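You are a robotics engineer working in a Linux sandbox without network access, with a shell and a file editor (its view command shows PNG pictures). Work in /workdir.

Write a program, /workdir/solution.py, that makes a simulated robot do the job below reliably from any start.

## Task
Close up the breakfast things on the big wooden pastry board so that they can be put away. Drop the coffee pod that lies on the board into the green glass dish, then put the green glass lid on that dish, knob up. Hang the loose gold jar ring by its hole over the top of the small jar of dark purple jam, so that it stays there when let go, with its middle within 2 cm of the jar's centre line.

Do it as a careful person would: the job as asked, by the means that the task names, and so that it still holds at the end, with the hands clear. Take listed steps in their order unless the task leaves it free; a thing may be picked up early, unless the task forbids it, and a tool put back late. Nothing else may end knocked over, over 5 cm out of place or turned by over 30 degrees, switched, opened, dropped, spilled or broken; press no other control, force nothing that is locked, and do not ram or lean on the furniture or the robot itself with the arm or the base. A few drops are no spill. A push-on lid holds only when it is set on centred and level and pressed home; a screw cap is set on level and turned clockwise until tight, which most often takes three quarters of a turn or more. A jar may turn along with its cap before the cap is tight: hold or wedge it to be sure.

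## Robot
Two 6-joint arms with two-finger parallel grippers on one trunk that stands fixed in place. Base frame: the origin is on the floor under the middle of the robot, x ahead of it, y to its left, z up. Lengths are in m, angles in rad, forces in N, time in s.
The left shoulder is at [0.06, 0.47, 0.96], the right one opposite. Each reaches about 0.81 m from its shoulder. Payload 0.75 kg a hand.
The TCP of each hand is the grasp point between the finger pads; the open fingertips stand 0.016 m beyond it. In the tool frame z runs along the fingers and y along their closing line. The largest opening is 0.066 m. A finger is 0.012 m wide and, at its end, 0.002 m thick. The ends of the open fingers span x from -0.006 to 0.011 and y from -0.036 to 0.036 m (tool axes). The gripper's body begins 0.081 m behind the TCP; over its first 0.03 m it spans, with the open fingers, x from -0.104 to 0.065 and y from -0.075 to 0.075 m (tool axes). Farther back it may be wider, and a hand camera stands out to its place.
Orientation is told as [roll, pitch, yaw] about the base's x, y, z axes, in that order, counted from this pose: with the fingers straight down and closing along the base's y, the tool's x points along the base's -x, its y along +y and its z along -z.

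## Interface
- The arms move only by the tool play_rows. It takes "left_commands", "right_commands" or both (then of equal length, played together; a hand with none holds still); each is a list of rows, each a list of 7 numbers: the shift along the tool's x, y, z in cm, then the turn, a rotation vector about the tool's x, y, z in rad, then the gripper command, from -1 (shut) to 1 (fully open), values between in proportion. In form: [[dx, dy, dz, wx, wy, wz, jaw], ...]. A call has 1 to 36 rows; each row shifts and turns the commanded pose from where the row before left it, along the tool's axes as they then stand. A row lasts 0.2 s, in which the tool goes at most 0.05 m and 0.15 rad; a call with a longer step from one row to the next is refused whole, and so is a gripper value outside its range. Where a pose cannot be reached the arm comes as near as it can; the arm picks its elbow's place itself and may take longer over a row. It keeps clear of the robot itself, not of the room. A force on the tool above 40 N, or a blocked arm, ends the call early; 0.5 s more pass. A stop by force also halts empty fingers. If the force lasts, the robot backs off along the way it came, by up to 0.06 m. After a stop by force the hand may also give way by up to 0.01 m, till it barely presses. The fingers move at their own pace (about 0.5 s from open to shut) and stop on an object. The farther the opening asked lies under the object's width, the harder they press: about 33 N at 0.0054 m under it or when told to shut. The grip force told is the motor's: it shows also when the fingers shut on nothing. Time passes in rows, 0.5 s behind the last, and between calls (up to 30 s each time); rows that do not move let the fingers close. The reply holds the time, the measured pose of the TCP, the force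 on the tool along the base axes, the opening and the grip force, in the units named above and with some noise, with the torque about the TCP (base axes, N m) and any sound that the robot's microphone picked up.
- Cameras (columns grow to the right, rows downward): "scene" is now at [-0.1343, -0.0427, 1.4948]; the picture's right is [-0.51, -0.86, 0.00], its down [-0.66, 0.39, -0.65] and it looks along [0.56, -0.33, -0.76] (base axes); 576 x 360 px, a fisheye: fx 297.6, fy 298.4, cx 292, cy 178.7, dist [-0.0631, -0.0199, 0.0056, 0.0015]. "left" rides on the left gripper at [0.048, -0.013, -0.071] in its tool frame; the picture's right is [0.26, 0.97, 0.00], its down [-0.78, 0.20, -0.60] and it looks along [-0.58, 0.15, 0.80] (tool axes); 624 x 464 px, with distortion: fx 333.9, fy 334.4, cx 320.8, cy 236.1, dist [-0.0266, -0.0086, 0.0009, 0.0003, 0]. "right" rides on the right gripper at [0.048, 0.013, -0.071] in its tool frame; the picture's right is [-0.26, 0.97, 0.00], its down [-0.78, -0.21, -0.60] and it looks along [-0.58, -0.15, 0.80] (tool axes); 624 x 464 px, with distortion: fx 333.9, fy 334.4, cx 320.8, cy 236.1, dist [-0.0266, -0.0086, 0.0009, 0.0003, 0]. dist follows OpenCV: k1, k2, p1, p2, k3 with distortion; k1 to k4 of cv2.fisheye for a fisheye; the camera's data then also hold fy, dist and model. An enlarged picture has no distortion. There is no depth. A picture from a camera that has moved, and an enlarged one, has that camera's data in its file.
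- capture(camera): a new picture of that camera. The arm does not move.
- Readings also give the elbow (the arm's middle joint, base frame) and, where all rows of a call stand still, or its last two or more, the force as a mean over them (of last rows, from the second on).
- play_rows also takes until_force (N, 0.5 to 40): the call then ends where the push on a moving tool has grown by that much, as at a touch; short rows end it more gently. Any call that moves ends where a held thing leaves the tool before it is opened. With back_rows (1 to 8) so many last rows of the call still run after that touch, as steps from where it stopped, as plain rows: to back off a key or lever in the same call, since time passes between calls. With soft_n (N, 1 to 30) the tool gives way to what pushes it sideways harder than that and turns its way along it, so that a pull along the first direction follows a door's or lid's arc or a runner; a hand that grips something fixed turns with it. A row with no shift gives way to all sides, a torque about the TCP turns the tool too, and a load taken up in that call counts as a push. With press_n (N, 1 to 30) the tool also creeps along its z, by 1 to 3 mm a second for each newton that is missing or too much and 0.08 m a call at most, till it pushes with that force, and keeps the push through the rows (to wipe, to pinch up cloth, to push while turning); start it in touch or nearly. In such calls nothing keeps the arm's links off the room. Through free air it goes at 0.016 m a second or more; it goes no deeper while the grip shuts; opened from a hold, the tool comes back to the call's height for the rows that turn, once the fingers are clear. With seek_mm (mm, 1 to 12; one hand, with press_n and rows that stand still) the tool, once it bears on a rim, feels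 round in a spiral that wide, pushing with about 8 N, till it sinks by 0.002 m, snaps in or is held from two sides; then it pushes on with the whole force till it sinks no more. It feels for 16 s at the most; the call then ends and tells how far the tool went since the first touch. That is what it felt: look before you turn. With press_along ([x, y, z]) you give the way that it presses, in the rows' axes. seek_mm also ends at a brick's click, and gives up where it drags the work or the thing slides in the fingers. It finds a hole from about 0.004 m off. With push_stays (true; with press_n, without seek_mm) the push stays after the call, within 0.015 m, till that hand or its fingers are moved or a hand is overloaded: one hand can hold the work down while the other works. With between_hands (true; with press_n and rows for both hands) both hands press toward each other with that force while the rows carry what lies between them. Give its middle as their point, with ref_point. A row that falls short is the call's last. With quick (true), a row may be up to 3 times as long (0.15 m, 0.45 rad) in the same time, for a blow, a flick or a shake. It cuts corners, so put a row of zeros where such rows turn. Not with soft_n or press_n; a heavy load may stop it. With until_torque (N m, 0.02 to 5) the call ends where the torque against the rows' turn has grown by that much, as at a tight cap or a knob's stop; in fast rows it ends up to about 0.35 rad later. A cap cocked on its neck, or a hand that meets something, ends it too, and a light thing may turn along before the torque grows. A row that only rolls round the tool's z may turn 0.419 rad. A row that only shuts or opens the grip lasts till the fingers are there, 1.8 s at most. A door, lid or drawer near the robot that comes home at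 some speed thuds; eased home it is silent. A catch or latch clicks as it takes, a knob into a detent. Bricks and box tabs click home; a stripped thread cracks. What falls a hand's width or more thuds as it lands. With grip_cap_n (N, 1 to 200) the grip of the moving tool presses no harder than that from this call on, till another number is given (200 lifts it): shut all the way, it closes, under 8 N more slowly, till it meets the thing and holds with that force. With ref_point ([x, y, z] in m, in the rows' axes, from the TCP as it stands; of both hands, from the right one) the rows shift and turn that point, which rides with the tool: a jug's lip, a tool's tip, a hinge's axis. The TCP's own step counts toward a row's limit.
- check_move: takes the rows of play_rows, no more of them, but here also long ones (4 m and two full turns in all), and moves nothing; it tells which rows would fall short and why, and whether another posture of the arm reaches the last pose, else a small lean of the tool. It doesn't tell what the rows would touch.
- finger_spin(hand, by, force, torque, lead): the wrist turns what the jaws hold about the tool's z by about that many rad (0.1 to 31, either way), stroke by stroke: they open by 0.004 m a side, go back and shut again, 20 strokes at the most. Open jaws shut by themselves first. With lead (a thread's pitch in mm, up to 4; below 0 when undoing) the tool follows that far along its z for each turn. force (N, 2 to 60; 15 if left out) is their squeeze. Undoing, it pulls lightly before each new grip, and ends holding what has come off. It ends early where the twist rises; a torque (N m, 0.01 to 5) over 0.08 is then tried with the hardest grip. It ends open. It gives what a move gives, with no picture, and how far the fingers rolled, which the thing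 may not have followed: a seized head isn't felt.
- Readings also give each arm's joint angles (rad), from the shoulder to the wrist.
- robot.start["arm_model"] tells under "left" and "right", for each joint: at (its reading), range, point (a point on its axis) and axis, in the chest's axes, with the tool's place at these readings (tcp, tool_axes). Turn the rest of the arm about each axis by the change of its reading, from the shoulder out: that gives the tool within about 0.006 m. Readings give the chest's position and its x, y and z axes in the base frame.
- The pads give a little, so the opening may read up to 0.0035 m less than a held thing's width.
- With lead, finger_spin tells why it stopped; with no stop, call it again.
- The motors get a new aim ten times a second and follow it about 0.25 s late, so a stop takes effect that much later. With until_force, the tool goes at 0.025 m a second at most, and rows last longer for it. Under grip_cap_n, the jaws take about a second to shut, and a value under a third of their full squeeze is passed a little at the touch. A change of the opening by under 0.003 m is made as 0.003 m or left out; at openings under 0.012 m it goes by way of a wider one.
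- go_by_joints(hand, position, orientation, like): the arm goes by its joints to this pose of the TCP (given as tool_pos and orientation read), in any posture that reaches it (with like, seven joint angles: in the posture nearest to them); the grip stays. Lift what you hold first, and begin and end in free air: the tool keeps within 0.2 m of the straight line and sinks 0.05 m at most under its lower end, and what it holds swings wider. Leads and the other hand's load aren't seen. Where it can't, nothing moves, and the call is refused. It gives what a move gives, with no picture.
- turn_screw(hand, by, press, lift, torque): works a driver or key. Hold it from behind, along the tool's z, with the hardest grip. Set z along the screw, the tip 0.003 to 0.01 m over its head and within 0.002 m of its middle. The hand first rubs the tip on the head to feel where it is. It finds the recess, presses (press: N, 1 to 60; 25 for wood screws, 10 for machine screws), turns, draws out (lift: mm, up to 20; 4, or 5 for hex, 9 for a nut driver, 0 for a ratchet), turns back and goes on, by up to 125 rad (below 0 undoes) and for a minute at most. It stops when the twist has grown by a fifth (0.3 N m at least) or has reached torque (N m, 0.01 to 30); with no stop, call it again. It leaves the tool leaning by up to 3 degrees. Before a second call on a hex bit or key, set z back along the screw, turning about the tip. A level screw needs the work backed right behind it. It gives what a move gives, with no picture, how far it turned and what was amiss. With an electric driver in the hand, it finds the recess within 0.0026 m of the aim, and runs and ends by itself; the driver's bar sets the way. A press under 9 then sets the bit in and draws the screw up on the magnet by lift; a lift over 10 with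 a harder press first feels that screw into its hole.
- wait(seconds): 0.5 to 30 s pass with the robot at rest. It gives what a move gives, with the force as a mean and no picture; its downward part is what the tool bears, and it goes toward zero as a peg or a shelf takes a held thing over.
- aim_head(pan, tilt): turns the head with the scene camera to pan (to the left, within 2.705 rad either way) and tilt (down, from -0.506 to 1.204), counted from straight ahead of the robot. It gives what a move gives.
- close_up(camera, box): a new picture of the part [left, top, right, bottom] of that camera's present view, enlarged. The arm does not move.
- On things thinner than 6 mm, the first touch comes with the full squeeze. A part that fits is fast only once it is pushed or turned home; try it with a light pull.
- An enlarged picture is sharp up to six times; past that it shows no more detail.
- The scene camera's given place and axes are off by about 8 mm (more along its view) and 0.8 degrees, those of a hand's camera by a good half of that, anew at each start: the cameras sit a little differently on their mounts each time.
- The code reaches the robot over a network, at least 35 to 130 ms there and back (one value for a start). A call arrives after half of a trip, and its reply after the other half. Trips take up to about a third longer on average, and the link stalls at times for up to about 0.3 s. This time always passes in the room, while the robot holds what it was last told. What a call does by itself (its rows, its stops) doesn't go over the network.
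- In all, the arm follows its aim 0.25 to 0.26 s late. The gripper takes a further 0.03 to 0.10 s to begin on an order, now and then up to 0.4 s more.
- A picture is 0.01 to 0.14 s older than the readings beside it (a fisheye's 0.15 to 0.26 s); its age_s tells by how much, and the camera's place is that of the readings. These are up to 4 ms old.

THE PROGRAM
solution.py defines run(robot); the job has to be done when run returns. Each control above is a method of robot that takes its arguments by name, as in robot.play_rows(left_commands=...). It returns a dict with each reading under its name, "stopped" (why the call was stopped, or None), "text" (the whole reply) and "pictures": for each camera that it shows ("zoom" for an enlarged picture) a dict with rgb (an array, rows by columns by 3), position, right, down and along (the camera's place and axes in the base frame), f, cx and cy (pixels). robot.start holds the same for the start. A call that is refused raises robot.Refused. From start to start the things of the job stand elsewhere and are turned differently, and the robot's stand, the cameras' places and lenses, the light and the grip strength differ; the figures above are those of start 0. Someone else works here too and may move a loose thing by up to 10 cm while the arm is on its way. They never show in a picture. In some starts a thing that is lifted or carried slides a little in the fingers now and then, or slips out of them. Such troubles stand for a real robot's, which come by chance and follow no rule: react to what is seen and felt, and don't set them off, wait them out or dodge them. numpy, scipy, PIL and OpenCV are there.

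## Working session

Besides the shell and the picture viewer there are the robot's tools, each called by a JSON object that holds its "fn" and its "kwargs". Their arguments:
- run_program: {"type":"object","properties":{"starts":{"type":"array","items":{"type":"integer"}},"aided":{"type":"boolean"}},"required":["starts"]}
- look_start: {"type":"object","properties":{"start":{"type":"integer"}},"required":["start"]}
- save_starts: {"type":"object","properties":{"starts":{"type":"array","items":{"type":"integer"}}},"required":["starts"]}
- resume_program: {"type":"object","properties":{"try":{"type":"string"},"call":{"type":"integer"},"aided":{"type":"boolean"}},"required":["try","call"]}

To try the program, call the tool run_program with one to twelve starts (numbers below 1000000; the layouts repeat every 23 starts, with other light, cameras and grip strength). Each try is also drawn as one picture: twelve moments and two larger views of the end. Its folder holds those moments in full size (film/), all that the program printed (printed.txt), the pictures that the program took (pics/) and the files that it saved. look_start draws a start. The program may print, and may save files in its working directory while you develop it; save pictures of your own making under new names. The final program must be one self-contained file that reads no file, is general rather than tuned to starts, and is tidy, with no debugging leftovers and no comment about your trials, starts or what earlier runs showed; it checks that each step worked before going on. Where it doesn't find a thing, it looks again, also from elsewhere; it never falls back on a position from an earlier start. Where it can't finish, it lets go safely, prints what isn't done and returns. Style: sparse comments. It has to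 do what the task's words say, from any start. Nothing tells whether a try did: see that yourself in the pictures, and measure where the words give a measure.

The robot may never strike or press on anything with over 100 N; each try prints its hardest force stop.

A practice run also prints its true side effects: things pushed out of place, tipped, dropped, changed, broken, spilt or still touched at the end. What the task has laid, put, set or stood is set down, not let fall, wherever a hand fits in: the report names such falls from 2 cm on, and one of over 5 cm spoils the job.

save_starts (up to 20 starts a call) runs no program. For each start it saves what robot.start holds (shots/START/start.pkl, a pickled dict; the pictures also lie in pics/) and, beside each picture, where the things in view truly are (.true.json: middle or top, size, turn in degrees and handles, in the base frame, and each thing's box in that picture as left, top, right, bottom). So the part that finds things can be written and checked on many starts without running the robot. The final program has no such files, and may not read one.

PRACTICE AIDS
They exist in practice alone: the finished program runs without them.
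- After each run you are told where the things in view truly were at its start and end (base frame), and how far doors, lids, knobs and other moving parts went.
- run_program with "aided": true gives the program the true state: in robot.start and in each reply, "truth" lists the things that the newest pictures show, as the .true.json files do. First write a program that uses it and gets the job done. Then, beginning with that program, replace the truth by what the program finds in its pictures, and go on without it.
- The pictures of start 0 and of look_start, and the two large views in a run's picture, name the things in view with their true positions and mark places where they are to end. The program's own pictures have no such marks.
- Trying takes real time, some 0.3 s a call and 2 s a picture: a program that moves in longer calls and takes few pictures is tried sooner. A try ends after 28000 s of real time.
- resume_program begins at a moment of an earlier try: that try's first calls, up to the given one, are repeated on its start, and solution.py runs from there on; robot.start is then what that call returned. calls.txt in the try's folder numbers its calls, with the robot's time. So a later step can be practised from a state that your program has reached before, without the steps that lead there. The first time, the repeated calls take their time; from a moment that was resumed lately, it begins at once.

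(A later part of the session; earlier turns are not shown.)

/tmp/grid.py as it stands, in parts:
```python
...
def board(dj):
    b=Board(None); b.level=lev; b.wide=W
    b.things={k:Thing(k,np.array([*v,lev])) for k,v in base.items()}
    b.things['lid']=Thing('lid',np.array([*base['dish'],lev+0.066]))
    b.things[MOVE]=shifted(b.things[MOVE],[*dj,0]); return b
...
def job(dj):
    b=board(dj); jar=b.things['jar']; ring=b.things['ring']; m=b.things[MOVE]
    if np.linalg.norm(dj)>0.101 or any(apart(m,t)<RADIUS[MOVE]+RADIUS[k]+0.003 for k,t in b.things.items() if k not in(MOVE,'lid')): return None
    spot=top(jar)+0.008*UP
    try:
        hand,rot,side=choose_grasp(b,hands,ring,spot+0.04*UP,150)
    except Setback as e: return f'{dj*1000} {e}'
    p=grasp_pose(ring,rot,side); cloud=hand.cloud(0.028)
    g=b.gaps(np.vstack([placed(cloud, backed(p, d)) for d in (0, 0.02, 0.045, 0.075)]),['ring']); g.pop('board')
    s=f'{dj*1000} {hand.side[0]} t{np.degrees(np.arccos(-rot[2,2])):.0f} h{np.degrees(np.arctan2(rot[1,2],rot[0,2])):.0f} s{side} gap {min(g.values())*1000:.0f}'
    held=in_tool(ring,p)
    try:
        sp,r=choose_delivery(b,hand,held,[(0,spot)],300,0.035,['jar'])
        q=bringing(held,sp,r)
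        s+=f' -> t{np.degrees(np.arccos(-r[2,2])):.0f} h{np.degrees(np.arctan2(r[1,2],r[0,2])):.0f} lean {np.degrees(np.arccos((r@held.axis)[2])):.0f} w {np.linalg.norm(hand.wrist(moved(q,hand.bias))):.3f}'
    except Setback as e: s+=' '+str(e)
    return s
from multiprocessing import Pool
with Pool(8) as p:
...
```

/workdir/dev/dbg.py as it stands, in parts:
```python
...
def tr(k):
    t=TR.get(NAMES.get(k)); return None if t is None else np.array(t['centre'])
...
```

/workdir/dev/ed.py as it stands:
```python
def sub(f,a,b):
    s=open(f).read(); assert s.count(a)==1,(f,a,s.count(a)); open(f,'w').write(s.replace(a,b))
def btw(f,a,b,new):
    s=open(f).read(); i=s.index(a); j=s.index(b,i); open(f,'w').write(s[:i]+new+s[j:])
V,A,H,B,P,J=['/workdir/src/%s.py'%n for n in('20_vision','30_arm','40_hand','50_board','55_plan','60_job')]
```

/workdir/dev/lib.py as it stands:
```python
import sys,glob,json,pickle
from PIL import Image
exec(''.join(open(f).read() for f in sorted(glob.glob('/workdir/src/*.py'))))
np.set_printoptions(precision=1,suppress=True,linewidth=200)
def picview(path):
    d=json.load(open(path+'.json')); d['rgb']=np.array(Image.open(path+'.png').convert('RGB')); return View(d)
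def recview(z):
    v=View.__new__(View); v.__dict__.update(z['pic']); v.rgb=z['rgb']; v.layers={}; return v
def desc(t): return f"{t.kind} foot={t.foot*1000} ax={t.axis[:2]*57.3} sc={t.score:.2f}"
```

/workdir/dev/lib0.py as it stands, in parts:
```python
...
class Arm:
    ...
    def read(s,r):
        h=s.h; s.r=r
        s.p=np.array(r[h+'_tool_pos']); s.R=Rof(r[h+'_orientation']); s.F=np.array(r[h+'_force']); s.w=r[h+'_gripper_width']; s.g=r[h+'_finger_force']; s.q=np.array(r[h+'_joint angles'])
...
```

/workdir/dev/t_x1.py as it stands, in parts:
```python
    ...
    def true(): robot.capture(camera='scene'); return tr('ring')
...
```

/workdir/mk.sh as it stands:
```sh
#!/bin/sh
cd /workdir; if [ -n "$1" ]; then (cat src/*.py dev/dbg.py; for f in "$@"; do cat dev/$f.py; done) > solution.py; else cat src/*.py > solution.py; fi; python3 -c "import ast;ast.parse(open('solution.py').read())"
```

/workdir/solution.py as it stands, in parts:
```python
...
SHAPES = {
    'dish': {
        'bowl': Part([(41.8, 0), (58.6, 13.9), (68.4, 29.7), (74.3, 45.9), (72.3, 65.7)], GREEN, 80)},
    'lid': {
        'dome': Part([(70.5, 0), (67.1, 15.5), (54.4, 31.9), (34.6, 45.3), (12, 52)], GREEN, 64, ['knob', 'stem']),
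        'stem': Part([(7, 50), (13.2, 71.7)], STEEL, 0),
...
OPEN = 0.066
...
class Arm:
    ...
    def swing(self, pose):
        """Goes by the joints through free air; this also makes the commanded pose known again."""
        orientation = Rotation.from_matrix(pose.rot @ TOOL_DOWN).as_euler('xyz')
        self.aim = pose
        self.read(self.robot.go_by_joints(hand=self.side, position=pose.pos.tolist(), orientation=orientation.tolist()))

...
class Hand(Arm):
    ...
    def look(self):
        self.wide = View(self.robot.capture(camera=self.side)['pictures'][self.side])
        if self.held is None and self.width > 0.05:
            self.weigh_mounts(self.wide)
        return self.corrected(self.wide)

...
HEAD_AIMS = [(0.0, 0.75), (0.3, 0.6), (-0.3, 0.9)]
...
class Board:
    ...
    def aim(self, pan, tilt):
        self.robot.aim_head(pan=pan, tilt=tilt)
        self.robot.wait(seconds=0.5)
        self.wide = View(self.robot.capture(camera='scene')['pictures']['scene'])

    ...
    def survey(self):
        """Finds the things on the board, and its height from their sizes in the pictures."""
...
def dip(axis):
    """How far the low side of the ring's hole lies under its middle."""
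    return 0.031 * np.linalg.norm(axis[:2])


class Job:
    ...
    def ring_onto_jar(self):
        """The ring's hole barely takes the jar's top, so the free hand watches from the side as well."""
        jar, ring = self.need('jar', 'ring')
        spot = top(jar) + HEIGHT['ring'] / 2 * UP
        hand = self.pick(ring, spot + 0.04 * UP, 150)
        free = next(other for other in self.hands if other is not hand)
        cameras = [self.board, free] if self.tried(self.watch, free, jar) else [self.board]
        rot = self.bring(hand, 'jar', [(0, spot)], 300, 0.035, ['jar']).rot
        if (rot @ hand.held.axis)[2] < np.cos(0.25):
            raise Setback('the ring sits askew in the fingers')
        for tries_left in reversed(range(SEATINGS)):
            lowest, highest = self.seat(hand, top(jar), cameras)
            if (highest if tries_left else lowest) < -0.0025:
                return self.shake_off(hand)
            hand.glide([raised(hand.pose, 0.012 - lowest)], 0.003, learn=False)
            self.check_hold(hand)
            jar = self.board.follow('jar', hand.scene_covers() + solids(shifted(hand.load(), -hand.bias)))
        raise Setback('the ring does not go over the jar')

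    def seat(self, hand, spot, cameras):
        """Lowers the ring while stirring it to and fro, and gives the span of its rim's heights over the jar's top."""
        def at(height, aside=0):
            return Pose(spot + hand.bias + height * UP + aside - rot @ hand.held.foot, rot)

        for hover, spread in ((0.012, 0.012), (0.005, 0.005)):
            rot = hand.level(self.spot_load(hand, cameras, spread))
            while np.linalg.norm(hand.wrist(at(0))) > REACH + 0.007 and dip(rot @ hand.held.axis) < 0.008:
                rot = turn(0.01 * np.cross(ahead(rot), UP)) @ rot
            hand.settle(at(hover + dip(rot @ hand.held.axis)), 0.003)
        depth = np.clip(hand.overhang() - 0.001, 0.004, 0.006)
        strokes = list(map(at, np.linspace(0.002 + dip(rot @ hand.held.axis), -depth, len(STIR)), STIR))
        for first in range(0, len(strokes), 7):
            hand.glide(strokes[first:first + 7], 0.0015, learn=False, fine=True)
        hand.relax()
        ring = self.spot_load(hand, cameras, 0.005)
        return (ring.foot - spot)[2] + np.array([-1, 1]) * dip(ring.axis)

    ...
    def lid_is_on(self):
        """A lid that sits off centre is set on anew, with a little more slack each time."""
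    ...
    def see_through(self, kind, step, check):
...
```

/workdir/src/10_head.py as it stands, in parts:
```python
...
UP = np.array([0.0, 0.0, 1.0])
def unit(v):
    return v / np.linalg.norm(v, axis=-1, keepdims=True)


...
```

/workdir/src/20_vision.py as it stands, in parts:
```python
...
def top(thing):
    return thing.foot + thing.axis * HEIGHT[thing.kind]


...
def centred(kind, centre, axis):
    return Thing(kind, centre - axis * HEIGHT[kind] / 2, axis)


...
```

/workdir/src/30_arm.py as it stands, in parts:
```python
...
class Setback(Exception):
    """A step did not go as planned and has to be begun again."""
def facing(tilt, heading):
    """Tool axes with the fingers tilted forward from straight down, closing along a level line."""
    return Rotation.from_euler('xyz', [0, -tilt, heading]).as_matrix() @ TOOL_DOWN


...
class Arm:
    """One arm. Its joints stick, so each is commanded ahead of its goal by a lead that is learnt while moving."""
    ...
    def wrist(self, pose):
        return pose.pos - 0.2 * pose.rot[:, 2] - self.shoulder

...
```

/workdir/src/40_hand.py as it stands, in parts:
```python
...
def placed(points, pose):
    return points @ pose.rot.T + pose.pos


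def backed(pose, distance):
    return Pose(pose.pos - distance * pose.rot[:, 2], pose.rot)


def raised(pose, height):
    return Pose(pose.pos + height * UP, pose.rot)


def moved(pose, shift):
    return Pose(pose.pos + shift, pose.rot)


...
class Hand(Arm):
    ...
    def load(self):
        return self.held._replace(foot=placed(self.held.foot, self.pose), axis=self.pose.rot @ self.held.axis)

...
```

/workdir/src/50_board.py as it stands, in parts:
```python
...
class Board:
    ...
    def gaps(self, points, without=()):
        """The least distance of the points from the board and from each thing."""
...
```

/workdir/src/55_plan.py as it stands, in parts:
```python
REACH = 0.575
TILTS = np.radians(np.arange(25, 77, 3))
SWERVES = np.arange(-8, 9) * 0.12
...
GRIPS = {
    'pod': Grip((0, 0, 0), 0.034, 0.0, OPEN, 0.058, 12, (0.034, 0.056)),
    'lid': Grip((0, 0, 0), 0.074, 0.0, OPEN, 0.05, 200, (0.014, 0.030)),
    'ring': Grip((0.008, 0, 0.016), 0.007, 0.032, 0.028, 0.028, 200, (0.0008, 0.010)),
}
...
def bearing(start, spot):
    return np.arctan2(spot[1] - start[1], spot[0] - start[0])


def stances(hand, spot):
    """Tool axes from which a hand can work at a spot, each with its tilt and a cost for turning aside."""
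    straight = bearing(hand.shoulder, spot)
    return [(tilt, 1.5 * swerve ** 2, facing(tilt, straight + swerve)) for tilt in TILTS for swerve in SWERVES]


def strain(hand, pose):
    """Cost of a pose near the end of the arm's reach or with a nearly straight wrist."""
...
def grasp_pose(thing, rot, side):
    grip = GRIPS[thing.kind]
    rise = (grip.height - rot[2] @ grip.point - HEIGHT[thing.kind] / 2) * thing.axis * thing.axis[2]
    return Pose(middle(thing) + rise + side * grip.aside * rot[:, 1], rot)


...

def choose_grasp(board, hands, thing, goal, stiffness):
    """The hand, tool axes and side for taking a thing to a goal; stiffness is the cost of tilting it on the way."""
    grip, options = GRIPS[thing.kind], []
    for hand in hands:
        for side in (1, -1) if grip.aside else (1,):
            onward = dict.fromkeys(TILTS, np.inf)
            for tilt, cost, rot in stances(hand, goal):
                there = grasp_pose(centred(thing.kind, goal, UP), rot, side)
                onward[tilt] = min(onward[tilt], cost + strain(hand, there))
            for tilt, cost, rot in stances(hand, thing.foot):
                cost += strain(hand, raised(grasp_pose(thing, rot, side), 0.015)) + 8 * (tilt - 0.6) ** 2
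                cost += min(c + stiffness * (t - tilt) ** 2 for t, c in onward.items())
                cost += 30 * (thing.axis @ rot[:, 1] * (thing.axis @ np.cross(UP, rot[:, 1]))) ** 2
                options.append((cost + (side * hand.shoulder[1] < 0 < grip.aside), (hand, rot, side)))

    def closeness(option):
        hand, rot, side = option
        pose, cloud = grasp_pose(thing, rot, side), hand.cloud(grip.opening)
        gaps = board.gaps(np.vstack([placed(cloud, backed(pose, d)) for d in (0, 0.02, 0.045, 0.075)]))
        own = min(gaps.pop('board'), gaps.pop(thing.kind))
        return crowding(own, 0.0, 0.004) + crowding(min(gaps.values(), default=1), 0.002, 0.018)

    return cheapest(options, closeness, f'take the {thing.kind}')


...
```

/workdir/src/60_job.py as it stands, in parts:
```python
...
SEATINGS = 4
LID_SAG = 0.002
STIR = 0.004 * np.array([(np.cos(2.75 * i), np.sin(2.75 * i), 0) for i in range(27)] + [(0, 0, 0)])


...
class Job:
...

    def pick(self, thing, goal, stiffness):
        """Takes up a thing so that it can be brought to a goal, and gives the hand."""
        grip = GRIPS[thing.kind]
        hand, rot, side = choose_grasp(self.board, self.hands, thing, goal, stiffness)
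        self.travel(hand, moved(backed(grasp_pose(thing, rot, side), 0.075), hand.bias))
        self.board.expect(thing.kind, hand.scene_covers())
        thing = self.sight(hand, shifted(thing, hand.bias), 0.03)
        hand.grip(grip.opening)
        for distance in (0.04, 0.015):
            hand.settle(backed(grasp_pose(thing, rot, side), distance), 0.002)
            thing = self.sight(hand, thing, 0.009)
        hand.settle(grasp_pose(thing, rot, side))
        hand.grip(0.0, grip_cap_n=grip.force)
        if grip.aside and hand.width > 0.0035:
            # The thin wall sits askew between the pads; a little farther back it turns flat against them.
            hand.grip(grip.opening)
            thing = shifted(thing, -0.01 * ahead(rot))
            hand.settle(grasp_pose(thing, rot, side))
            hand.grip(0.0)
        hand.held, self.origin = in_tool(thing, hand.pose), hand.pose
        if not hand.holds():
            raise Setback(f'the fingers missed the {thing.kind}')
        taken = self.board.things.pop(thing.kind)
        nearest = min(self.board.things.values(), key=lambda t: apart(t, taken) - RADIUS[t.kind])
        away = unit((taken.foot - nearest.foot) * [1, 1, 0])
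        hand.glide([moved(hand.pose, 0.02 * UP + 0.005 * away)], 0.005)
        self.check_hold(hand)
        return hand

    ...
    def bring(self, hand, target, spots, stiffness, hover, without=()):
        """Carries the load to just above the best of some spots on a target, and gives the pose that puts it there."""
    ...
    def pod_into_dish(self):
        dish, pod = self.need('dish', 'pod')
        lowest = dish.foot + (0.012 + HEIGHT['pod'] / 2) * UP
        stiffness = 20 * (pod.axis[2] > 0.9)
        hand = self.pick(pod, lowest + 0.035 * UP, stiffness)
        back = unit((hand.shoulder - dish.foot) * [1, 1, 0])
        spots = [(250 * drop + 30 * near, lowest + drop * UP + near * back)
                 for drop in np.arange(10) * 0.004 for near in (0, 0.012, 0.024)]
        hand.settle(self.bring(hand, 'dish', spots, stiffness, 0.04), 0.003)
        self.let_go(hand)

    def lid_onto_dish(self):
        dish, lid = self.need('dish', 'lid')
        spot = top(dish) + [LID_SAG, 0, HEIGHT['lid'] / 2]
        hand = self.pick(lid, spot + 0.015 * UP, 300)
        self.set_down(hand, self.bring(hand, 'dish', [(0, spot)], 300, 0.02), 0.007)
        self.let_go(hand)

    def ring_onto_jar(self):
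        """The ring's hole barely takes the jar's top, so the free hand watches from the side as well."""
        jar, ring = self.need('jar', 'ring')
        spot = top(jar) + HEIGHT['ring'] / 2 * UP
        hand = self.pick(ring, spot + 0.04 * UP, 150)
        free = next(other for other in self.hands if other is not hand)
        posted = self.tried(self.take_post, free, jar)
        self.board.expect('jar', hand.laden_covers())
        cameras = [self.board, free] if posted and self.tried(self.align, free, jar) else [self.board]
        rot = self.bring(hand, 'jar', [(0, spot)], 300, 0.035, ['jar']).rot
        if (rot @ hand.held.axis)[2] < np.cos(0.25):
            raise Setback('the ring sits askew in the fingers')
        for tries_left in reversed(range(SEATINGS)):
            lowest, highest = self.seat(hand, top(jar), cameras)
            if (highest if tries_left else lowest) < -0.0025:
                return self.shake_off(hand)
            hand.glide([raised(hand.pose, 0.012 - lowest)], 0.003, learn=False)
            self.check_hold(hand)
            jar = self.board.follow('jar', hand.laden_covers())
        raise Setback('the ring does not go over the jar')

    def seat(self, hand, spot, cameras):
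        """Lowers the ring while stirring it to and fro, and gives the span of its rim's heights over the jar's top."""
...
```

```bash
cd /workdir; cat > /tmp/g2.py <<'EOF'
import sys; sys.argv=['x','jar']
src=open('/tmp/grid.py').read(); exec(src[:src.index('def job')])
for dj in ([0.04,-0.072],[0.06,-0.08],[0.06,-0.06],[0.06,-0.03],[0.09,-0.03]):
  b=board(np.array(dj)); jar=b.things['jar']; ring=b.things['ring']; spot=top(jar)+0.008*UP
  print(dj)
  for hand in hands:
    cloud=hand.cloud(0.028)
    for side in (1,-1):
      res=[];pk=[]
      for t in np.radians(np.arange(25,86,3)):
        for sw in np.arange(-12,13)*0.12:
          rot=facing(t,bearing(hand.shoulder,spot)+sw); p=grasp_pose(centred('ring',spot,UP),rot,side)
          s=strain(hand,raised(p,0.01))
          if s<60:
            g=min(b.gaps(placed(cloud,p),['jar','ring']).values())
            if g>0.004: res.append((s+300*max(0,t-1.01)**2,np.degrees(t),sw,g*1000,np.linalg.norm(hand.wrist(moved(p,hand.bias)))))
          rot=facing(t,bearing(hand.shoulder,ring.foot)+sw); p=grasp_pose(ring,rot,side)
          s=strain(hand,raised(p,0.015))
          if s<10:
            g=b.gaps(np.vstack([placed(cloud, backed(p, d)) for d in (0, 0.02, 0.045, 0.075)]),['ring'])
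            if g.pop('board')>0 and min(g.values())>0.002: pk.append((np.degrees(t),min(g.values())*1000,sw))
      print('  ',hand.side,side,'deliver','c%.0f t%.0f sw%.2f g%.0f w%.3f'%min(res) if res else None,'pick','t%.0f g%.0f sw%.2f'%max(pk) if pk else None)
EOF
python3 /tmp/g2.py
```

```text
[0.04, -0.072]
   left 1 deliver c77 t79 sw0.00 g6 w0.590 pick t58 g48 sw0.60
   left -1 deliver None pick t58 g35 sw-0.36
   right 1 deliver None pick t58 g24 sw-0.60
   right -1 deliver None pick None
[0.06, -0.08]
   left 1 deliver None pick t58 g48 sw0.60
   left -1 deliver None pick t58 g35 sw-0.36
   right 1 deliver None pick t58 g24 sw-0.60
   right -1 deliver c38 t67 sw0.24 g5 w0.588 pick None
[0.06, -0.06]
   left 1 deliver c89 t82 sw0.12 g11 w0.589 pick t58 g48 sw0.60
   left -1 deliver c110 t85 sw-0.36 g6 w0.592 pick t58 g35 sw-0.36
   right 1 deliver None pick t58 g24 sw-0.60
   right -1 deliver None pick None
[0.06, -0.03]
   left 1 deliver c38 t76 sw0.24 g25 w0.580 pick t58 g48 sw0.60
   left -1 deliver c38 t76 sw-0.12 g6 w0.579 pick t58 g35 sw-0.36
   right 1 deliver None pick t58 g24 sw-0.60
   right -1 deliver None pick None
[0.09, -0.03]
   left 1 deliver c109 t85 sw0.24 g31 w0.592 pick t58 g48 sw0.60
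   left -1 deliver c109 t82 sw-0.12 g7 w0.594 pick t58 g35 sw-0.36
   right 1 deliver None pick t58 g24 sw-0.60
   right -1 deliver None pick None
```

```bash
cd /workdir; cat > /tmp/e2.py <<'EOF'
exec(open('/workdir/dev/ed.py').read())
sub(P,"np.arange(25, 77, 3)","np.arange(25, 86, 3)")
btw(P,'def choose_grasp','            for tilt, cost, rot in stances(hand, thing.foot)','''def arrivals(board, hand, load, side, hover):
    """For each tilt of the fingers, the least cost of holding a load at its goal and just above it."""
    costs, cloud = dict.fromkeys(TILTS, np.inf), hand.cloud(GRIPS[load.kind].release)
    for tilt, cost, rot in stances(hand, load.foot):
        pose = grasp_pose(load, rot, side)
        cost += strain(hand, raised(pose, hover))
        if cost < costs[tilt] and min(board.gaps(placed(cloud, pose), [load.kind]).values()) > 0.002:
            costs[tilt] = cost
    return costs


def choose_grasp(board, hands, thing, goal, hover, stiffness):
    """The hand, tool axes and side for taking a thing to a goal; stiffness is the cost of tilting it on the way."""
    grip, options = GRIPS[thing.kind], []
    for hand in hands:
        for side in (1, -1) if grip.aside else (1,):
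            onward = arrivals(board, hand, centred(thing.kind, goal, UP), side, hover)
''')
sub(J,"def pick(self, thing, goal, stiffness):","def pick(self, thing, goal, hover, stiffness):")
sub(J,"thing, goal, stiffness)\n","thing, goal, hover, stiffness)\n")
sub(J,"lowest + 0.035 * UP, stiffness)","lowest + 0.035 * UP, 0, stiffness)")
sub(J,"spot + 0.015 * UP, 300)","spot, 0.015, 300)")
sub(J,"spot + 0.04 * UP, 150)","spot, 0.04, 150)")
EOF
python3 /tmp/e2.py; ls shots | tr '\n' ' '; python3 -c "
import json,glob
f=glob.glob('/workdir/shots/3/pics/*scene.true.json')[0]; d=json.load(open(f)); print(f,str(d)[:400])"
```

```text
0 1 10 11 12 13 14 15 16 17 18 19 2 20 21 22 23 24 25 26 27 28 29 3 30 31 32 33 34 35 36 37 38 39 4 5 6 7 8 9 /workdir/shots/3/pics/000_scene.true.json {'time_s': 0.0, 'things': [{'name': 'coffee pod', 'centre': [0.441, 0.235, 0.956], 'size': [0.051, 0.048, 0.044], 'yaw': 0.0, 'tilt': 0, 'foot_top_z': [0.934, 0.978], 'box': [261, 213, 279, 235]}, {'name': 'candy dish', 'centre': [0.461, 0.015, 0.967], 'size': [0.148, 0.144, 0.066], 'yaw': 0.0, 'tilt': 0, 'foot_top_z': [0.934, 1.0], 'box': [324, 205, 381, 254]}, {'name': 'candy dish lid', 'centre'
```

```bash
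cd /workdir; cat > /tmp/cmp.py <<'EOF'
import sys,glob,json,pickle
def load(d):
    g={}; exec(''.join(open(f).read() for f in sorted(glob.glob(d+'/*.py'))),g); return g
N={'coffee pod':'pod','jar ring':'ring','preserve jar':'jar','candy dish':'dish','candy dish lid':'lid'}
import numpy as np
def plan(g,n,new):
    class R: start=pickle.load(open(f'/workdir/shots/{n}/start.pkl','rb'))
    hands=[g['Hand'](R,'left'),g['Hand'](R,'right')]
    b=g['Board'](None); b.level=0.934; UP=g['UP']
    for t in json.load(open(f'/workdir/shots/{n}/pics/000_scene.true.json'))['things']:
        if t['name'] in N: b.things[N[t['name']]]=g['Thing'](N[t['name']],np.array([*t['centre'][:2],0.934]))
    if len(b.things)<5: return None
    T=b.things; T['ramekin']=g['Thing']('ramekin',T['dish'].foot+[0.07,0.23,0]); out=[]
    for k,goal,hov,st in (('pod',T['dish'].foot+(0.034+0.035)*UP,0,20),('lid',g['top'](T['dish'])+0.049*UP,0.015,300),('ring',g['top'](T['jar'])+0.008*UP,0.04,150)):
        h,rot,s=g['choose_grasp'](b,hands,T[k],goal,hov,st) if new else g['choose_grasp'](b,hands,T[k],goal+hov*UP,st)
        out.append('%s%.0f,%.0f,%d'%(h.side[0],np.degrees(np.arccos(-rot[2,2])),np.degrees(np.arctan2(rot[1,2],rot[0,2])),s))
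        if k=='pod': T.pop(k)
        if k=='lid': T[k]=g['Thing']('lid',g['top'](T['dish']))
    return out
O,Nw=load('/workdir/bak/src_068'),load('/workdir/src')
for n in range(23):
    a,b=plan(O,n,0),plan(Nw,n,1)
    print(n,'same' if a==b else (a,b),end=' | ' if a==b else '\n')
    if a is None: print('(none)',end='')
EOF
python3 /tmp/cmp.py; echo; sed -i 's/spot+0.04\*UP,150/spot,0.04,150/' /tmp/grid.py; python3 /tmp/grid.py jar
```

```text
0 same | 1 same | 2 same | 3 same | 4 same | 5 same | 6 same | 7 same | 8 same | 9 same | 10 same | 11 same | 12 same | 13 same | 14 same | 15 same | 16 same | 17 same | 18 same | 19 same | 20 same | 21 same | 22 same | 
[  0. -30.] l t58 h-17 s1 gap 46 -> t59 h-42 lean 1 w 0.575
[0. 0.] l t55 h-24 s1 gap 42 -> t55 h-40 lean 0 w 0.570
[ 0. 30.] l t55 h-24 s1 gap 30 -> t55 h-45 lean 0 w 0.559
[ 30. -60.] l t58 h-17 s1 gap 46 -> t71 h-35 lean 13 w 0.581
[ 30. -30.] l t58 h-17 s1 gap 46 -> t65 h-33 lean 7 w 0.577
[30.  0.] l t58 h-17 s1 gap 46 -> t59 h-31 lean 1 w 0.575
[30. 30.] l t58 h-17 s1 gap 46 -> t58 h-36 lean 0 w 0.567
[ 60. -60.] there is no room to take the ring
[ 60. -30.] l t58 h-17 s1 gap 46 -> t71 h-32 lean 13 w 0.585
[60.  0.] l t58 h-17 s1 gap 46 -> t65 h-30 lean 7 w 0.582
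[60. 30.] l t58 h-17 s1 gap 46 -> t62 h-35 lean 4 w 0.577
[60. 60.] l t58 h-17 s1 gap 46 -> t59 h-33 lean 1 w 0.570
[ 90. -30.] there is no room to take the ring
[90.  0.] l t58 h-65 s-1 gap 35 -> t74 h-42 lean 16 w 0.585
[90. 30.] l t58 h-17 s1 gap 46 -> t68 h-27 lean 10 w 0.582
```

```bash
cd /workdir; cat > /tmp/g3.py <<'EOF'
import sys; sys.argv=['x','jar']
src=open('/tmp/grid.py').read(); exec(src[:src.index('from multi')])
import json
for n,j in ((15,(0.635,-0.043)),(11,(0.645,0.003)),(19,(0.678,0.011))):
    T={t['name']:np.array(t['centre'][:2])-[0.007,0.002] for t in json.load(open(f'/workdir/shots/{n}/pics/000_scene.true.json'))['things']}
    base={'dish':T['candy dish'],'ring':T['jar ring'],'jar':T['preserve jar'],'ramekin':T['candy dish']+[0.07,0.23]}
    print(n,job(np.array(j)-[0.007,0.002]-base['jar']))
EOF
python3 /tmp/g3.py
```

```text
15 [ 37. -73.] l t58 h-17 s1 gap 45 -> t74 h-35 lean 16 w 0.590
11 [ 61. -77.] l t58 h-15 s1 gap 45 -> t68 h-32 lean 10 w 0.582
19 [ 28. -43.] l t58 h-19 s1 gap 44 -> t77 h-30 lean 19 w 0.584
```

```bash
cd /workdir; cat dev/t_exp.py; sed -n '150,166p' runs/068_start15/calls.txt | cut -c1-110; ls dev
```

```text
import sys
def ring_exp(self):
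    jar, ring = self.need('jar', 'ring')
    spot = top(jar) + HEIGHT['ring'] / 2 * UP
    hand = self.pick(ring, spot + 0.04 * UP, 150)
    free = next(other for other in self.hands if other is not hand)
    cameras = [self.board, free] if self.tried(lambda: self.watch(free, jar)) else [self.board]
    self.bring(hand, 'jar', [(0, spot)], 300, 0.035, ['jar'])
    for radius in (0.004,)*6:
        j0=tr('jar')
        lowest, highest = self.seat(hand, top(jar), radius, cameras)
        t=(tr('ring')-tr('jar'))*1000-[2,0,54]
        print('r%d %d,%d,%d|%d h%.0f j%d'%(radius*1000,*t.round(),TR['jar ring']['tilt'],highest*1000,np.linalg.norm(tr('jar')-j0)*1000),end='; ',file=OUT)
        print('RESULT',t,highest*1000)
        hand.glide([raised(hand.pose, 0.012 - lowest)], 0.003, learn=False)
        self.check_hold(hand)
        jar = self.board.follow('jar', hand.scene_covers() + solids(shifted(hand.load(), -hand.bias)))
        if (hand.pose.rot@hand.held.axis)[2]<np.cos(0.2): break
_trc=Arm.trace
def _trace(s,p,stride,learn,fine):
    j=s.joints; _trc(s,p,stride,learn,fine)
    if s.held and s.held.kind=='ring' and JOB:
        JOB[0].board.zoom(middle(s.load())-s.bias,0.1); j_=JOB[0].board.things['jar']
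        print('F' if fine else 'c','err',difference(p[-1],s.pose)[:3]*1000,'est',(s.load().foot-s.bias-top(j_))*1000,'tru',(tr('ring')-tr('jar'))*1000-[2,0,54],TR['jar ring']['tilt'],'jar',tr('jar')*1000,TR['preserve jar']['tilt'],'lead',s.present_lead()[:5]*1000,'L',s.leads(s.pose)[:,1:3].T.ravel()*1000,'room %.1f'%(1000*np.min((finger_blocks(s.width)[0] - s.held.foot) @ s.held.axis)))
Arm.trace=_trace; JOB=[]
def run(robot):
    global VERB,OUT
    OUT=sys.stdout; sys.stdout=open('log.txt','w'); VERB=False
    job=Job(Spy(robot)); job.prepare(); JOB.append(job)
    try: ring_exp(job)
    except Setback as e: print(str(e)[:80],file=OUT)
    sys.stdout=OUT
150 150.9 s play_rows
151 151.7 s go_by_joints
152 152.4 s play_rows
153 152.4 s close_up
154 152.5 s close_up
155 152.7 s close_up
156 152.8 s close_up
157 152.8 s close_up
158 153.4 s close_up
159 153.5 s close_up
160 153.6 s close_up
161 153.7 s close_up
162 153.8 s close_up
163 154.2 s close_up
164 154.3 s close_up
165 154.3 s close_up
166 160.2 s play_rows
a1.py
a2.py
count.txt
dbg.py
ds.py
ed.py
f1.py
f2.py
f3.py
f4.py
f5.py
f6.py
f7.py
f8.py
fit.pkl
g.py
ins.json
lib.py
lib0.py
m1.py
m2.py
m3.py
mont.py
mount.pkl
mount2.pkl
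mount3.pkl
p1.py
peek.py
pre.py
rec.py
rel.sh
t_all.py
t_cr.py
t_data.py
t_drop.py
t_exp.py
t_fault.py
t_full.py
t_fullv.py
t_grip.py
t_ins.py
t_j1.py
t_j2.py
t_jam.py
t_lid.py
t_lid2.py
t_look.py
t_move.py
t_r1.py
t_ring.py
t_ring2.py
t_ring3.py
t_s2.py
t_s3.py
t_s4.py
t_s5.py
t_s6.py
t_s7.py
t_s8.py
t_sb.py
t_seat.py
t_x1.py
t_x2.py
t_x3.py
trials.txt
v1.py
v10.py
v11.py
v12.py
v2.py
v3.py
v4.py
v5.py
v6.py
v7.py
v8.py
v9.py
vis0.py
```

```bash
cd /workdir; cat > /tmp/e3.py <<'EOF'
exec(open('/workdir/dev/ed.py').read())
sub(P,"np.arange(25, 86, 3)","np.arange(25, 80, 3)")
sub(J,"np.cos(0.25):","np.cos(0.38):")
sub(J,"dip(rot @ hand.held.axis) < 0.008:","dip(rot @ hand.held.axis) < 0.011:")
EOF
python3 /tmp/e3.py; python3 /tmp/g3.py
cat > dev/t_only.py <<'EOF'
def _run(robot):
    job = Job(robot); job.board.aim(*HEAD_AIMS[0])
    for hand in job.hands:
        hand.swing(hand.home); hand.grip(OPEN); hand.look()
    lid=SHAPES.pop('lid'); pod=SHAPES.pop('pod'); job.board.survey(); SHAPES.update(lid=lid,pod=pod)
    if not job.lid_is_on():
        job.board.things.pop('lid',None); job.board.survey()
    else: job.placed|={'lid','dish'}
    print('Done' if job.see_through('ring', job.ring_onto_jar, job.ring_is_on) else 'Not done')
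ATTEMPTS=2
EOF
./mk.sh t_full t_only; grep -n "_run" solution.py
```

```text
15 [ 37. -73.] l t58 h-17 s1 gap 45 -> t74 h-35 lean 16 w 0.590
11 [ 61. -77.] l t58 h-15 s1 gap 45 -> t68 h-32 lean 10 w 0.582
19 [ 28. -43.] l t58 h-19 s1 gap 44 -> t77 h-30 lean 19 w 0.584
1210:_run=run
1280:    try: _run(Spy(robot))
1283:def _run(robot):
```

{"fn": "resume_program", "kwargs": {"try": "068_start15", "call": 152, "aided": true}}

```text
start 15: the program ran to its end; ended at 449 s after 227 calls; force stops 14, the hardest at 40 N; side effects: none; picture: runs/069_start15/film.png
truly, at the start (base frame, m): coffee pod middle [0.503, 0.135, 0.956], turned 0.0 degrees; candy dish middle [0.523, -0.085, 0.967], turned 0.0 degrees; candy dish lid middle [0.523, -0.235, 0.983], turned 0.0 degrees; jar ring middle [0.505, 0.04, 0.942], turned 0.0 degrees; preserve jar middle [0.598, 0.03, 0.98], turned 0.0 degrees
truly, at the end (base frame, m): candy dish middle [0.53, -0.081, 0.967], turned -41.0 degrees; candy dish lid middle [0.522, -0.107, 1.049], turned -5.0 degrees; jar ring middle [0.494, 0.041, 0.942], turned -16.0 degrees; preserve jar middle [0.646, -0.034, 0.98], turned -3.0 degrees
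truly, parts that move: island top drawer slides from 0 (shut) to 410 (open) mm: 0 at the start, 0 to 0 on the way, 0 at the end; island second drawer slides from 0 (shut) to 410 (open) mm: 0 at the start, 0 to 0 on the way, 0 at the end
o6.8 o7.0 -1,-4,22|1 e 2,-1,21.8|1  -12,-18,42|16 e -3,-12,42.3|16  [33.9 50.6] w1.5 el1.17
o8.4 -5,-7,22|4 e -2,-0,22.6|3  SB 115 the right arm was stopped: stopped in row 23 (right hand): the force on the tool passed its limit at 40 N (the
END [-143.   78.  -38.] 0 | None
o7.6 o6.7 -5,5,26|5 e -3,6,25.5|4  SB 208 the right arm was stopped: stopped in row 19 (right hand): the force on the tool passed its limit at 40 N (the
END [-152.   75.  -38.] 0 | None
Not done
```

```bash
cd /workdir; grep -v -E "glide|  F " runs/069_start15/log.txt | cut -c1-170 | head -42
```

```text
dish mid=[528.9 -89.  959.8] ax=[-0.1 -0. ] sc=0.59 err=[ 5.9 -4.  -7.2] ttilt=0
ring mid=[492.6  40.9 934.8] ax=[-0.  0.] sc=0.73 err=[-7.4 -1.1 -7.2] ttilt=0
ramekin mid=[587.3 144.6 949.8] ax=[0.  0.1] sc=0.65
    6 scene jar mid=[629.1 -44.2 974.7] ax=[0.1 0. ] sc=0.67 err=[-5.9 -1.2 -5.3] ttilt=0 d [-6.4  1.   4. ]
    7 scene jar mid=[443.8  39.2 940.5] ax=[ 0.1 -0. ] sc=0.49 err=[-191.2   82.2  -39.5] ttilt=0 d [ 11.7   1.3 -11.1]
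    8 scene jar mid=[452.7 -78.6 955.6] ax=[0. 0.] sc=0.39 err=[-182.3  -35.6  -24.4] ttilt=0 d [ 16.7  -3.8 -16.5]
    9 scene lid mid=[588.2 -97.5 996.5] ax=[-0.  0.] sc=0.32 err=[ 64.2 -12.5 -52.5] ttilt=0 d [-23.1   4.5  17.2]
    10 scene lid mid=[643.3 -36.6 982.1] ax=[-0. -0.] sc=0.19 err=[119.3  48.4 -66.9] ttilt=0 d [ 0.2 -1.1  1.9]
    11 scene lid mid=[415.3  44.4 981.2] ax=[-0.  0.] sc=0.15 err=[-108.7  129.4  -67.8] ttilt=0 d [-1.8 -0.6  1.4]
    12 scene pod mid=[748.1 -50.3 956.8] ax=[-0. -0.] sc=0.13 err=[222.1  42.7  -5.2] ttilt=82 d [ 0.6 -1.5  3.1]
dish mid=[528.9 -89.  959.8] ax=[-0.1 -0. ] sc=0.59 err=[ 5.9 -4.  -7.2] ttilt=0
ring mid=[492.6  40.9 934.8] ax=[-0.  0.] sc=0.73 err=[-7.4 -1.1 -7.2] ttilt=0
ramekin mid=[587.3 144.6 949.8] ax=[0.  0.1] sc=0.65
PICK ring 33
    13 hand  ring mid=[496.3  44.3 938.1] ax=[ 0.9 -0.2] sc=0.77 err=[-3.7  2.3 -3.9] ttilt=0 d [3.7 3.5 3.3]
    14 hand  ring mid=[496.5  43.9 940.6] ax=[-0.1  0. ] sc=0.85 err=[-3.5  1.9 -1.4] ttilt=0 d [-0.6 -0.2  1.3]
    15 hand  ring mid=[496.8  43.1 940.9] ax=[ 0. -0.] sc=0.86 err=[-3.2  1.1 -1.1] ttilt=0 d [ 0.4 -0.8  0.4]
    16 hand  ring mid=[497.1  47.5 960.4] ax=[-0.9  1.5] sc=0.79 err=[-2.9  0.5 -0.6] ttilt=1 d [1.9 0.5 0.9]
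  w right [57.9 28.5] 0.0015 held [ 10.5 -32.3   8.4] bias [4.1 2.5 5.8] lean [-0.2 -0.9  0. ]
   expect 113 jar mid=[632.1 -44.5 972.8] ax=[-0.  0.] sc=0.75 err=[-2.9 -1.5 -7.2] ttilt=0 [-0.  0.  0.]
    17 scene jar mid=[630.9 -44.6 973.1] ax=[2.2 1.4] sc=0.63 err=[-4.1 -1.6 -6.9] ttilt=0 d [-1.2 -0.1  0.3]
    18 scene jar mid=[630.5 -40.8 973.6] ax=[0.7 0.2] sc=0.63 err=[-4.5  2.2 -6.4] ttilt=0 d [-1.6  3.7  0.9]
    19 hand  ring mid=[ 621.7  -51.  1065.7] ax=[-0.5 -1.8] sc=0.82 err=[ 0.7 -2.   5.7] ttilt=2 d [-0.   0.8 -0.3]
    20 scene ring mid=[ 613.3  -49.9 1054.5] ax=[ 0.3 -0.7] sc=0.61 err=[-7.7 -0.9 -5.5] ttilt=2 d [-4.3  3.6 -5.3]
   expect 70 jar mid=[631.9 -44.3 972.8] ax=[0. 0.] sc=0.79 err=[-3.1 -1.3 -7.2] ttilt=0 [-0.2  0.2  0. ]
    21 scene ring mid=[ 613.   -50.  1055.1] ax=[ 0.3 -0.7] sc=0.60 err=[-8.  -1.  -4.9] ttilt=2 d [-0.6 -0.1  0.7]
    22 scene ring mid=[ 619.   -56.3 1052.4] ax=[ 2.5 -1.1] sc=0.89 err=[-2.  -7.3 -7.6] ttilt=2 d [ 5.6 -6.2 -2.5]
    23 scene ring mid=[ 634.4  -44.4 1048.6] ax=[-1.9  0.3] sc=0.76 err=[-2.6 -1.4 -7.4] ttilt=1 d [0.3 1.7 0.5]
    24 scene ring mid=[ 635.   -47.6 1048.3] ax=[-0.  -0.8] sc=0.92 err=[-3.  -3.6 -7.7] ttilt=1 d [ 0.6 -3.1 -0.3]
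  !! 76 play_rows stopped in row 3 (right hand): the force on the tool passed its limit at 40 N (the reading
  !! 79 play_rows stopped in row 13 (right hand): the force on the tool passed its limit at 40 N (the readin
  !! 84 play_rows stopped in row 19 (right hand): the force on the tool passed its limit at 40 N (the readin
  !! 87 play_rows stopped in row 23 (right hand): the force on the tool passed its limit at 40 N (the readin
    25 scene ring mid=[ 628.2  -56.  1069. ] ax=[-15.2  -4.5] sc=0.67 err=[-2.8 -1.  -7. ] ttilt=16 d [0.7 3.9 0.1]
    26 scene ring mid=[ 627.9  -58.4 1068.4] ax=[-14.1  -5.5] sc=0.86 err=[-3.1 -3.4 -7.6] ttilt=16 d [ 0.1 -2.  -0.8]
    27 hand  ring mid=[ 633.9  -61.2 1081.8] ax=[-14.5  -4. ] sc=0.80 err=[ 1.9 -7.2  1.8] ttilt=19 d [ 1.2  0.1 -1.7]
    28 scene ring mid=[ 633.1  -55.1 1068.8] ax=[-12.2  -4.5] sc=0.65 err=[  1.1  -1.1 -11.2] ttilt=19 d [ 2.7  1.9 -1.3]
    29 scene ring mid=[ 630.5  -61.5 1071.9] ax=[-16.7  -5.9] sc=0.87 err=[-1.5 -7.5 -8.1] ttilt=19 d [-1.3 -6.5  2.4]
    30 scene ring mid=[ 636.6  -41.8 1049.9] ax=[-2.9 -0.5] sc=0.42 err=[-4.4 -0.8 -6.1] ttilt=4 d [ 0.6 -4.   1.4]
    31 scene ring mid=[ 635.6  -39.8 1049.3] ax=[-2.8 -0.6] sc=0.85 err=[-5.4  1.2 -6.7] ttilt=4 d [-0.4 -2.   0.8]
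  !! 110 play_rows stopped in row 5 (right hand): the force on the tool passed its limit at 40 N (the reading
  !! 113 play_rows stopped in row 13 (right hand): the force on the tool passed its limit at 40 N (the readin
```

View /workdir/runs/069_start15/film.png

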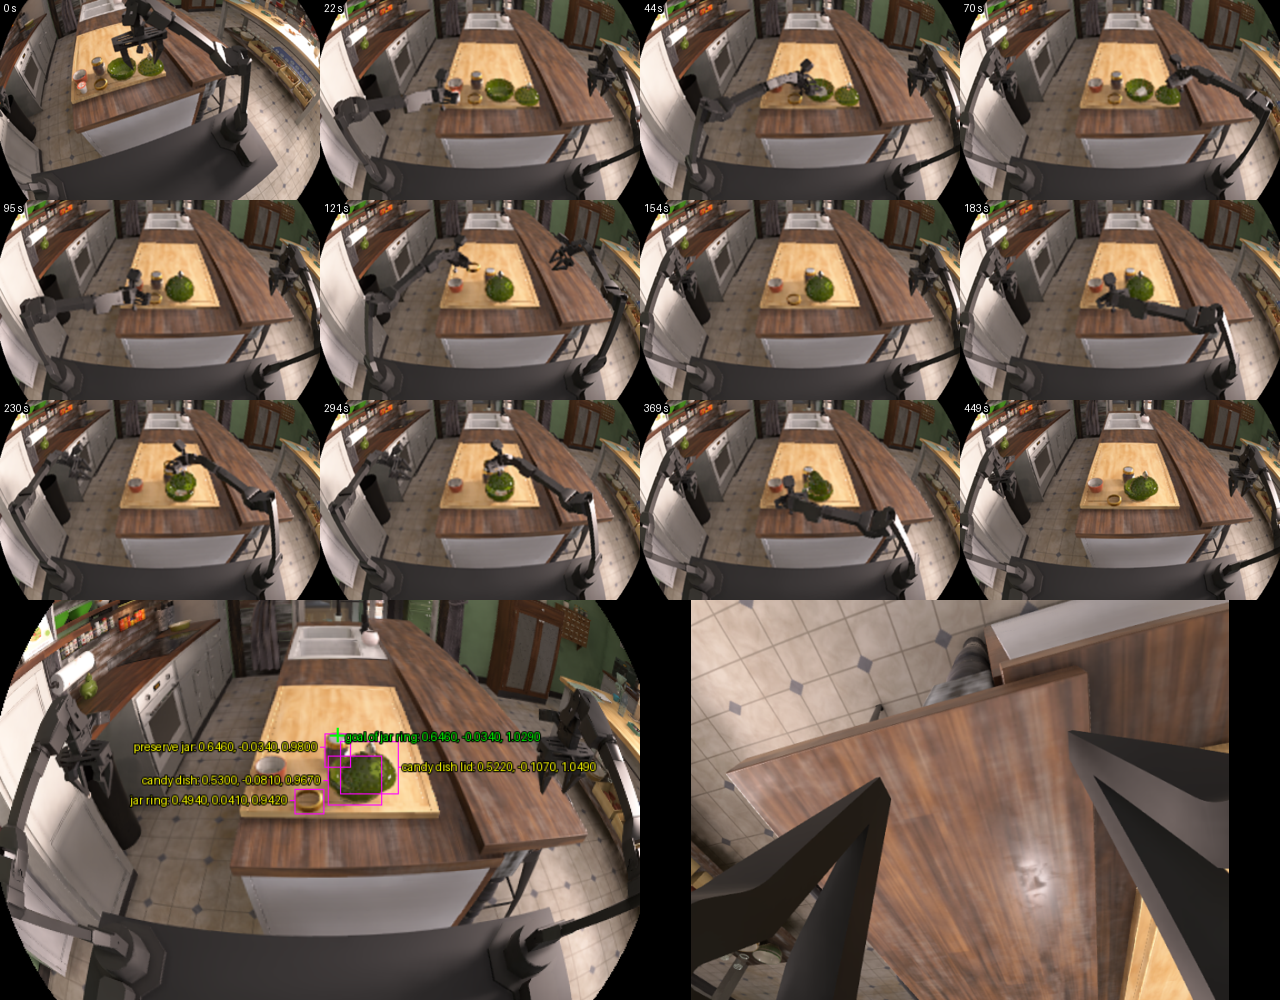

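```bash
cd /workdir; cat > dev/t_only.py <<'EOF'
def _run(robot):
    job = Job(robot); b=job.board; b.aim(*HEAD_AIMS[0])
    for hand in job.hands:
        hand.swing(hand.home); hand.grip(OPEN); hand.look()
    on=tr('lid')[2]>1.02
    keep={k:SHAPES.pop(k) for k in (('dish','lid','pod') if on else ())}
    if on:
        b.things['dish']=centred('dish',tr('dish')-[0.006,0.002,0.005],UP); b.things['lid']=centred('lid',tr('lid')-[0.006,0.002,0.005],UP)
    b.survey(); SHAPES.update(keep)
    if on: job.placed|={'lid','dish'}
    print('Done' if job.see_through('ring', job.ring_onto_jar, job.ring_is_on) else 'Not done')
ATTEMPTS=2
EOF
./mk.sh t_full t_only
```

```text
(no output)
```

{"fn": "resume_program", "kwargs": {"try": "068_start15", "call": 152, "aided": true}}

```text
start 15: the program crashed; ended at 158 s after 10 calls; force stops 0; side effects: none; picture: runs/070_start15/film.png
truly, at the start (base frame, m): coffee pod middle [0.503, 0.135, 0.956], turned 0.0 degrees; candy dish middle [0.523, -0.085, 0.967], turned 0.0 degrees; candy dish lid middle [0.523, -0.235, 0.983], turned 0.0 degrees; jar ring middle [0.505, 0.04, 0.942], turned 0.0 degrees; preserve jar middle [0.598, 0.03, 0.98], turned 0.0 degrees
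truly, at the end (base frame, m): candy dish middle [0.523, -0.085, 0.967], turned 0.0 degrees; candy dish lid middle [0.524, -0.085, 1.049], turned 33.0 degrees; jar ring middle [0.5, 0.042, 0.942], turned -15.0 degrees; preserve jar middle [0.635, -0.043, 0.98], turned -1.0 degrees
Traceback (most recent call last):
  File "solution.py", line 1280, in run
    try: _run(Spy(robot))
         ~~~~^^^^^^^^^^^^
  File "solution.py", line 1291, in _run
    b.survey(); SHAPES.update(keep)
    ~~~~~~~~^^
  File "solution.py", line 1214, in g
    r=f(self,*a,**k); after(self,r,*a); return r
  File "solution.py", line 617, in survey
    for guess in self.candidates(overview, Thing(kind, WORKSPACE), (0.02, 0.02, 0.01, 0.005))[:3]:
                 ~~~~~~~~~~~~~~~^^^^^^^^^^^^^^^^^^^^^^^^^^^^^^^^^^^^^^^^^^^^^^^^^^^^^^^^^^^^^
  File "solution.py", line 606, in candidates
    found = [view.refine(c, give, self.hiding(c, view.eye)) for c in view.search_level(guess, (0.24, 0.4), count=5)]
                                  ~~~~~~~~~~~^^^^^^^^^^^^^
  File "solution.py", line 635, in hiding
    return [cloud for other in self.things.values() for cloud in solids(other)
                                                                 ~~~~~~^^^^^^^
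  File "solution.py", line 95, in solids
    return [solid(thing, name) for name in SHAPES[thing.kind]]
                                           ~~~~~~^^^^^^^^^^^^
KeyError: 'dish'

During handling of the above exception, another exception occurred:

Traceback (most recent call last):
  File "solution.py", line 1282, in run
    dump(); sys.stdout.close(); sys.stdout=out; print(open('log.txt').read().splitlines()[-1])
                                                      ~~~~~~~~~~~~~~~~~~~~~~~~~~~~~~~~~~~^^^^
IndexError: list index out of range
```

```bash
cd /workdir; sed -i "s/(('dish','lid','pod') if on/(('pod',) if on/" dev/t_only.py; ./mk.sh t_full t_only
```

```text
(no output)
```

{"fn": "resume_program", "kwargs": {"try": "068_start15", "call": 152, "aided": true}}

```text
start 15: the program ran to its end; ended at 401 s after 157 calls; force stops 3, the hardest at 40 N; side effects: none; picture: runs/071_start15/film.png
truly, at the start (base frame, m): coffee pod middle [0.503, 0.135, 0.956], turned 0.0 degrees; candy dish middle [0.523, -0.085, 0.967], turned 0.0 degrees; candy dish lid middle [0.523, -0.235, 0.983], turned 0.0 degrees; jar ring middle [0.505, 0.04, 0.942], turned 0.0 degrees; preserve jar middle [0.598, 0.03, 0.98], turned 0.0 degrees
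truly, at the end (base frame, m): candy dish middle [0.523, -0.085, 0.967], turned 0.0 degrees; candy dish lid middle [0.524, -0.085, 1.049], turned 33.0 degrees; jar ring middle [0.636, -0.04, 1.025], turned -22.0 degrees; preserve jar middle [0.64, -0.046, 0.98], turned -6.0 degrees
truly, parts that move: island top drawer slides from 0 (shut) to 410 (open) mm: 0 at the start, 0 to 0 on the way, 0 at the end
o7.9 o8.3 -4,-1,23|20 e -1,0,22.9|20  -3,0,-3|19 e 1,0,-3.8|19  [-14.    6.3] w1.5 el0.73
o8.7 -4,-1,25|19 e -0,-1,25.0|20  -5,0,-1|18 e 1,-1,-0.8|18  [-10.5   9. ] w1.5 el0.70
o9.0 -5,0,29|20 e -2,-0,29.5|21  -5,1,-4|22 e -1,1,-3.4|22  [-15.    8.3] w1.5 el0.78
o8.8 -3,1,20|20 e 1,1,20.3|21  -5,1,-5|21 e -0,-0,-4.8|22  [-16.4   6.7] w1.5 el0.75
END [-4.  6. 45.] 37 | [-5.  2. 44.] 38 0.84
Done
```

```bash
cd /workdir; cat > /tmp/e4.py <<'EOF'
exec(open('/workdir/dev/ed.py').read())
btw(J,"        rot = self.bring(hand, 'jar'","                return self.shake_off",'''        slant = dip(self.bring(hand, 'jar', [(0, spot)], 300, 0.035, ['jar']).rot @ hand.held.axis)
        if slant > MOST_DIP:
            raise Setback('the ring cannot be held level over the jar')
        for tries_left in reversed(range(SEATINGS)):
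            lowest, highest = self.seat(hand, top(jar), cameras)
            if (highest if tries_left and slant < MOST_DIP / 2 else lowest) < -0.0025:
''')
sub(J,"dip(rot @ hand.held.axis) < 0.011:","dip(rot @ hand.held.axis) < MOST_DIP:")
sub(J,"LID_SAG = 0.002\n","LID_SAG = 0.002\nMOST_DIP = 0.011\n")
EOF
python3 /tmp/e4.py
cat > dev/t_reach.py <<'EOF'
EXTRA=[0.0]
_wr=Arm.wrist
def wrist(s,pose):
    w=_wr(s,pose); return w+(EXTRA[0]*unit(w*[1,1,0]) if s.side=='left' else 0)
Arm.wrist=wrist
_cg=choose_grasp
def choose_grasp(board,hands,thing,goal,*a):
    EXTRA[0]=0.757-np.linalg.norm((goal-hands[0].shoulder)[:2])
    return _cg(board,hands[:1],thing,goal,*a)
EOF
./mk.sh t_full t_only t_reach
```

```text
(no output)
```

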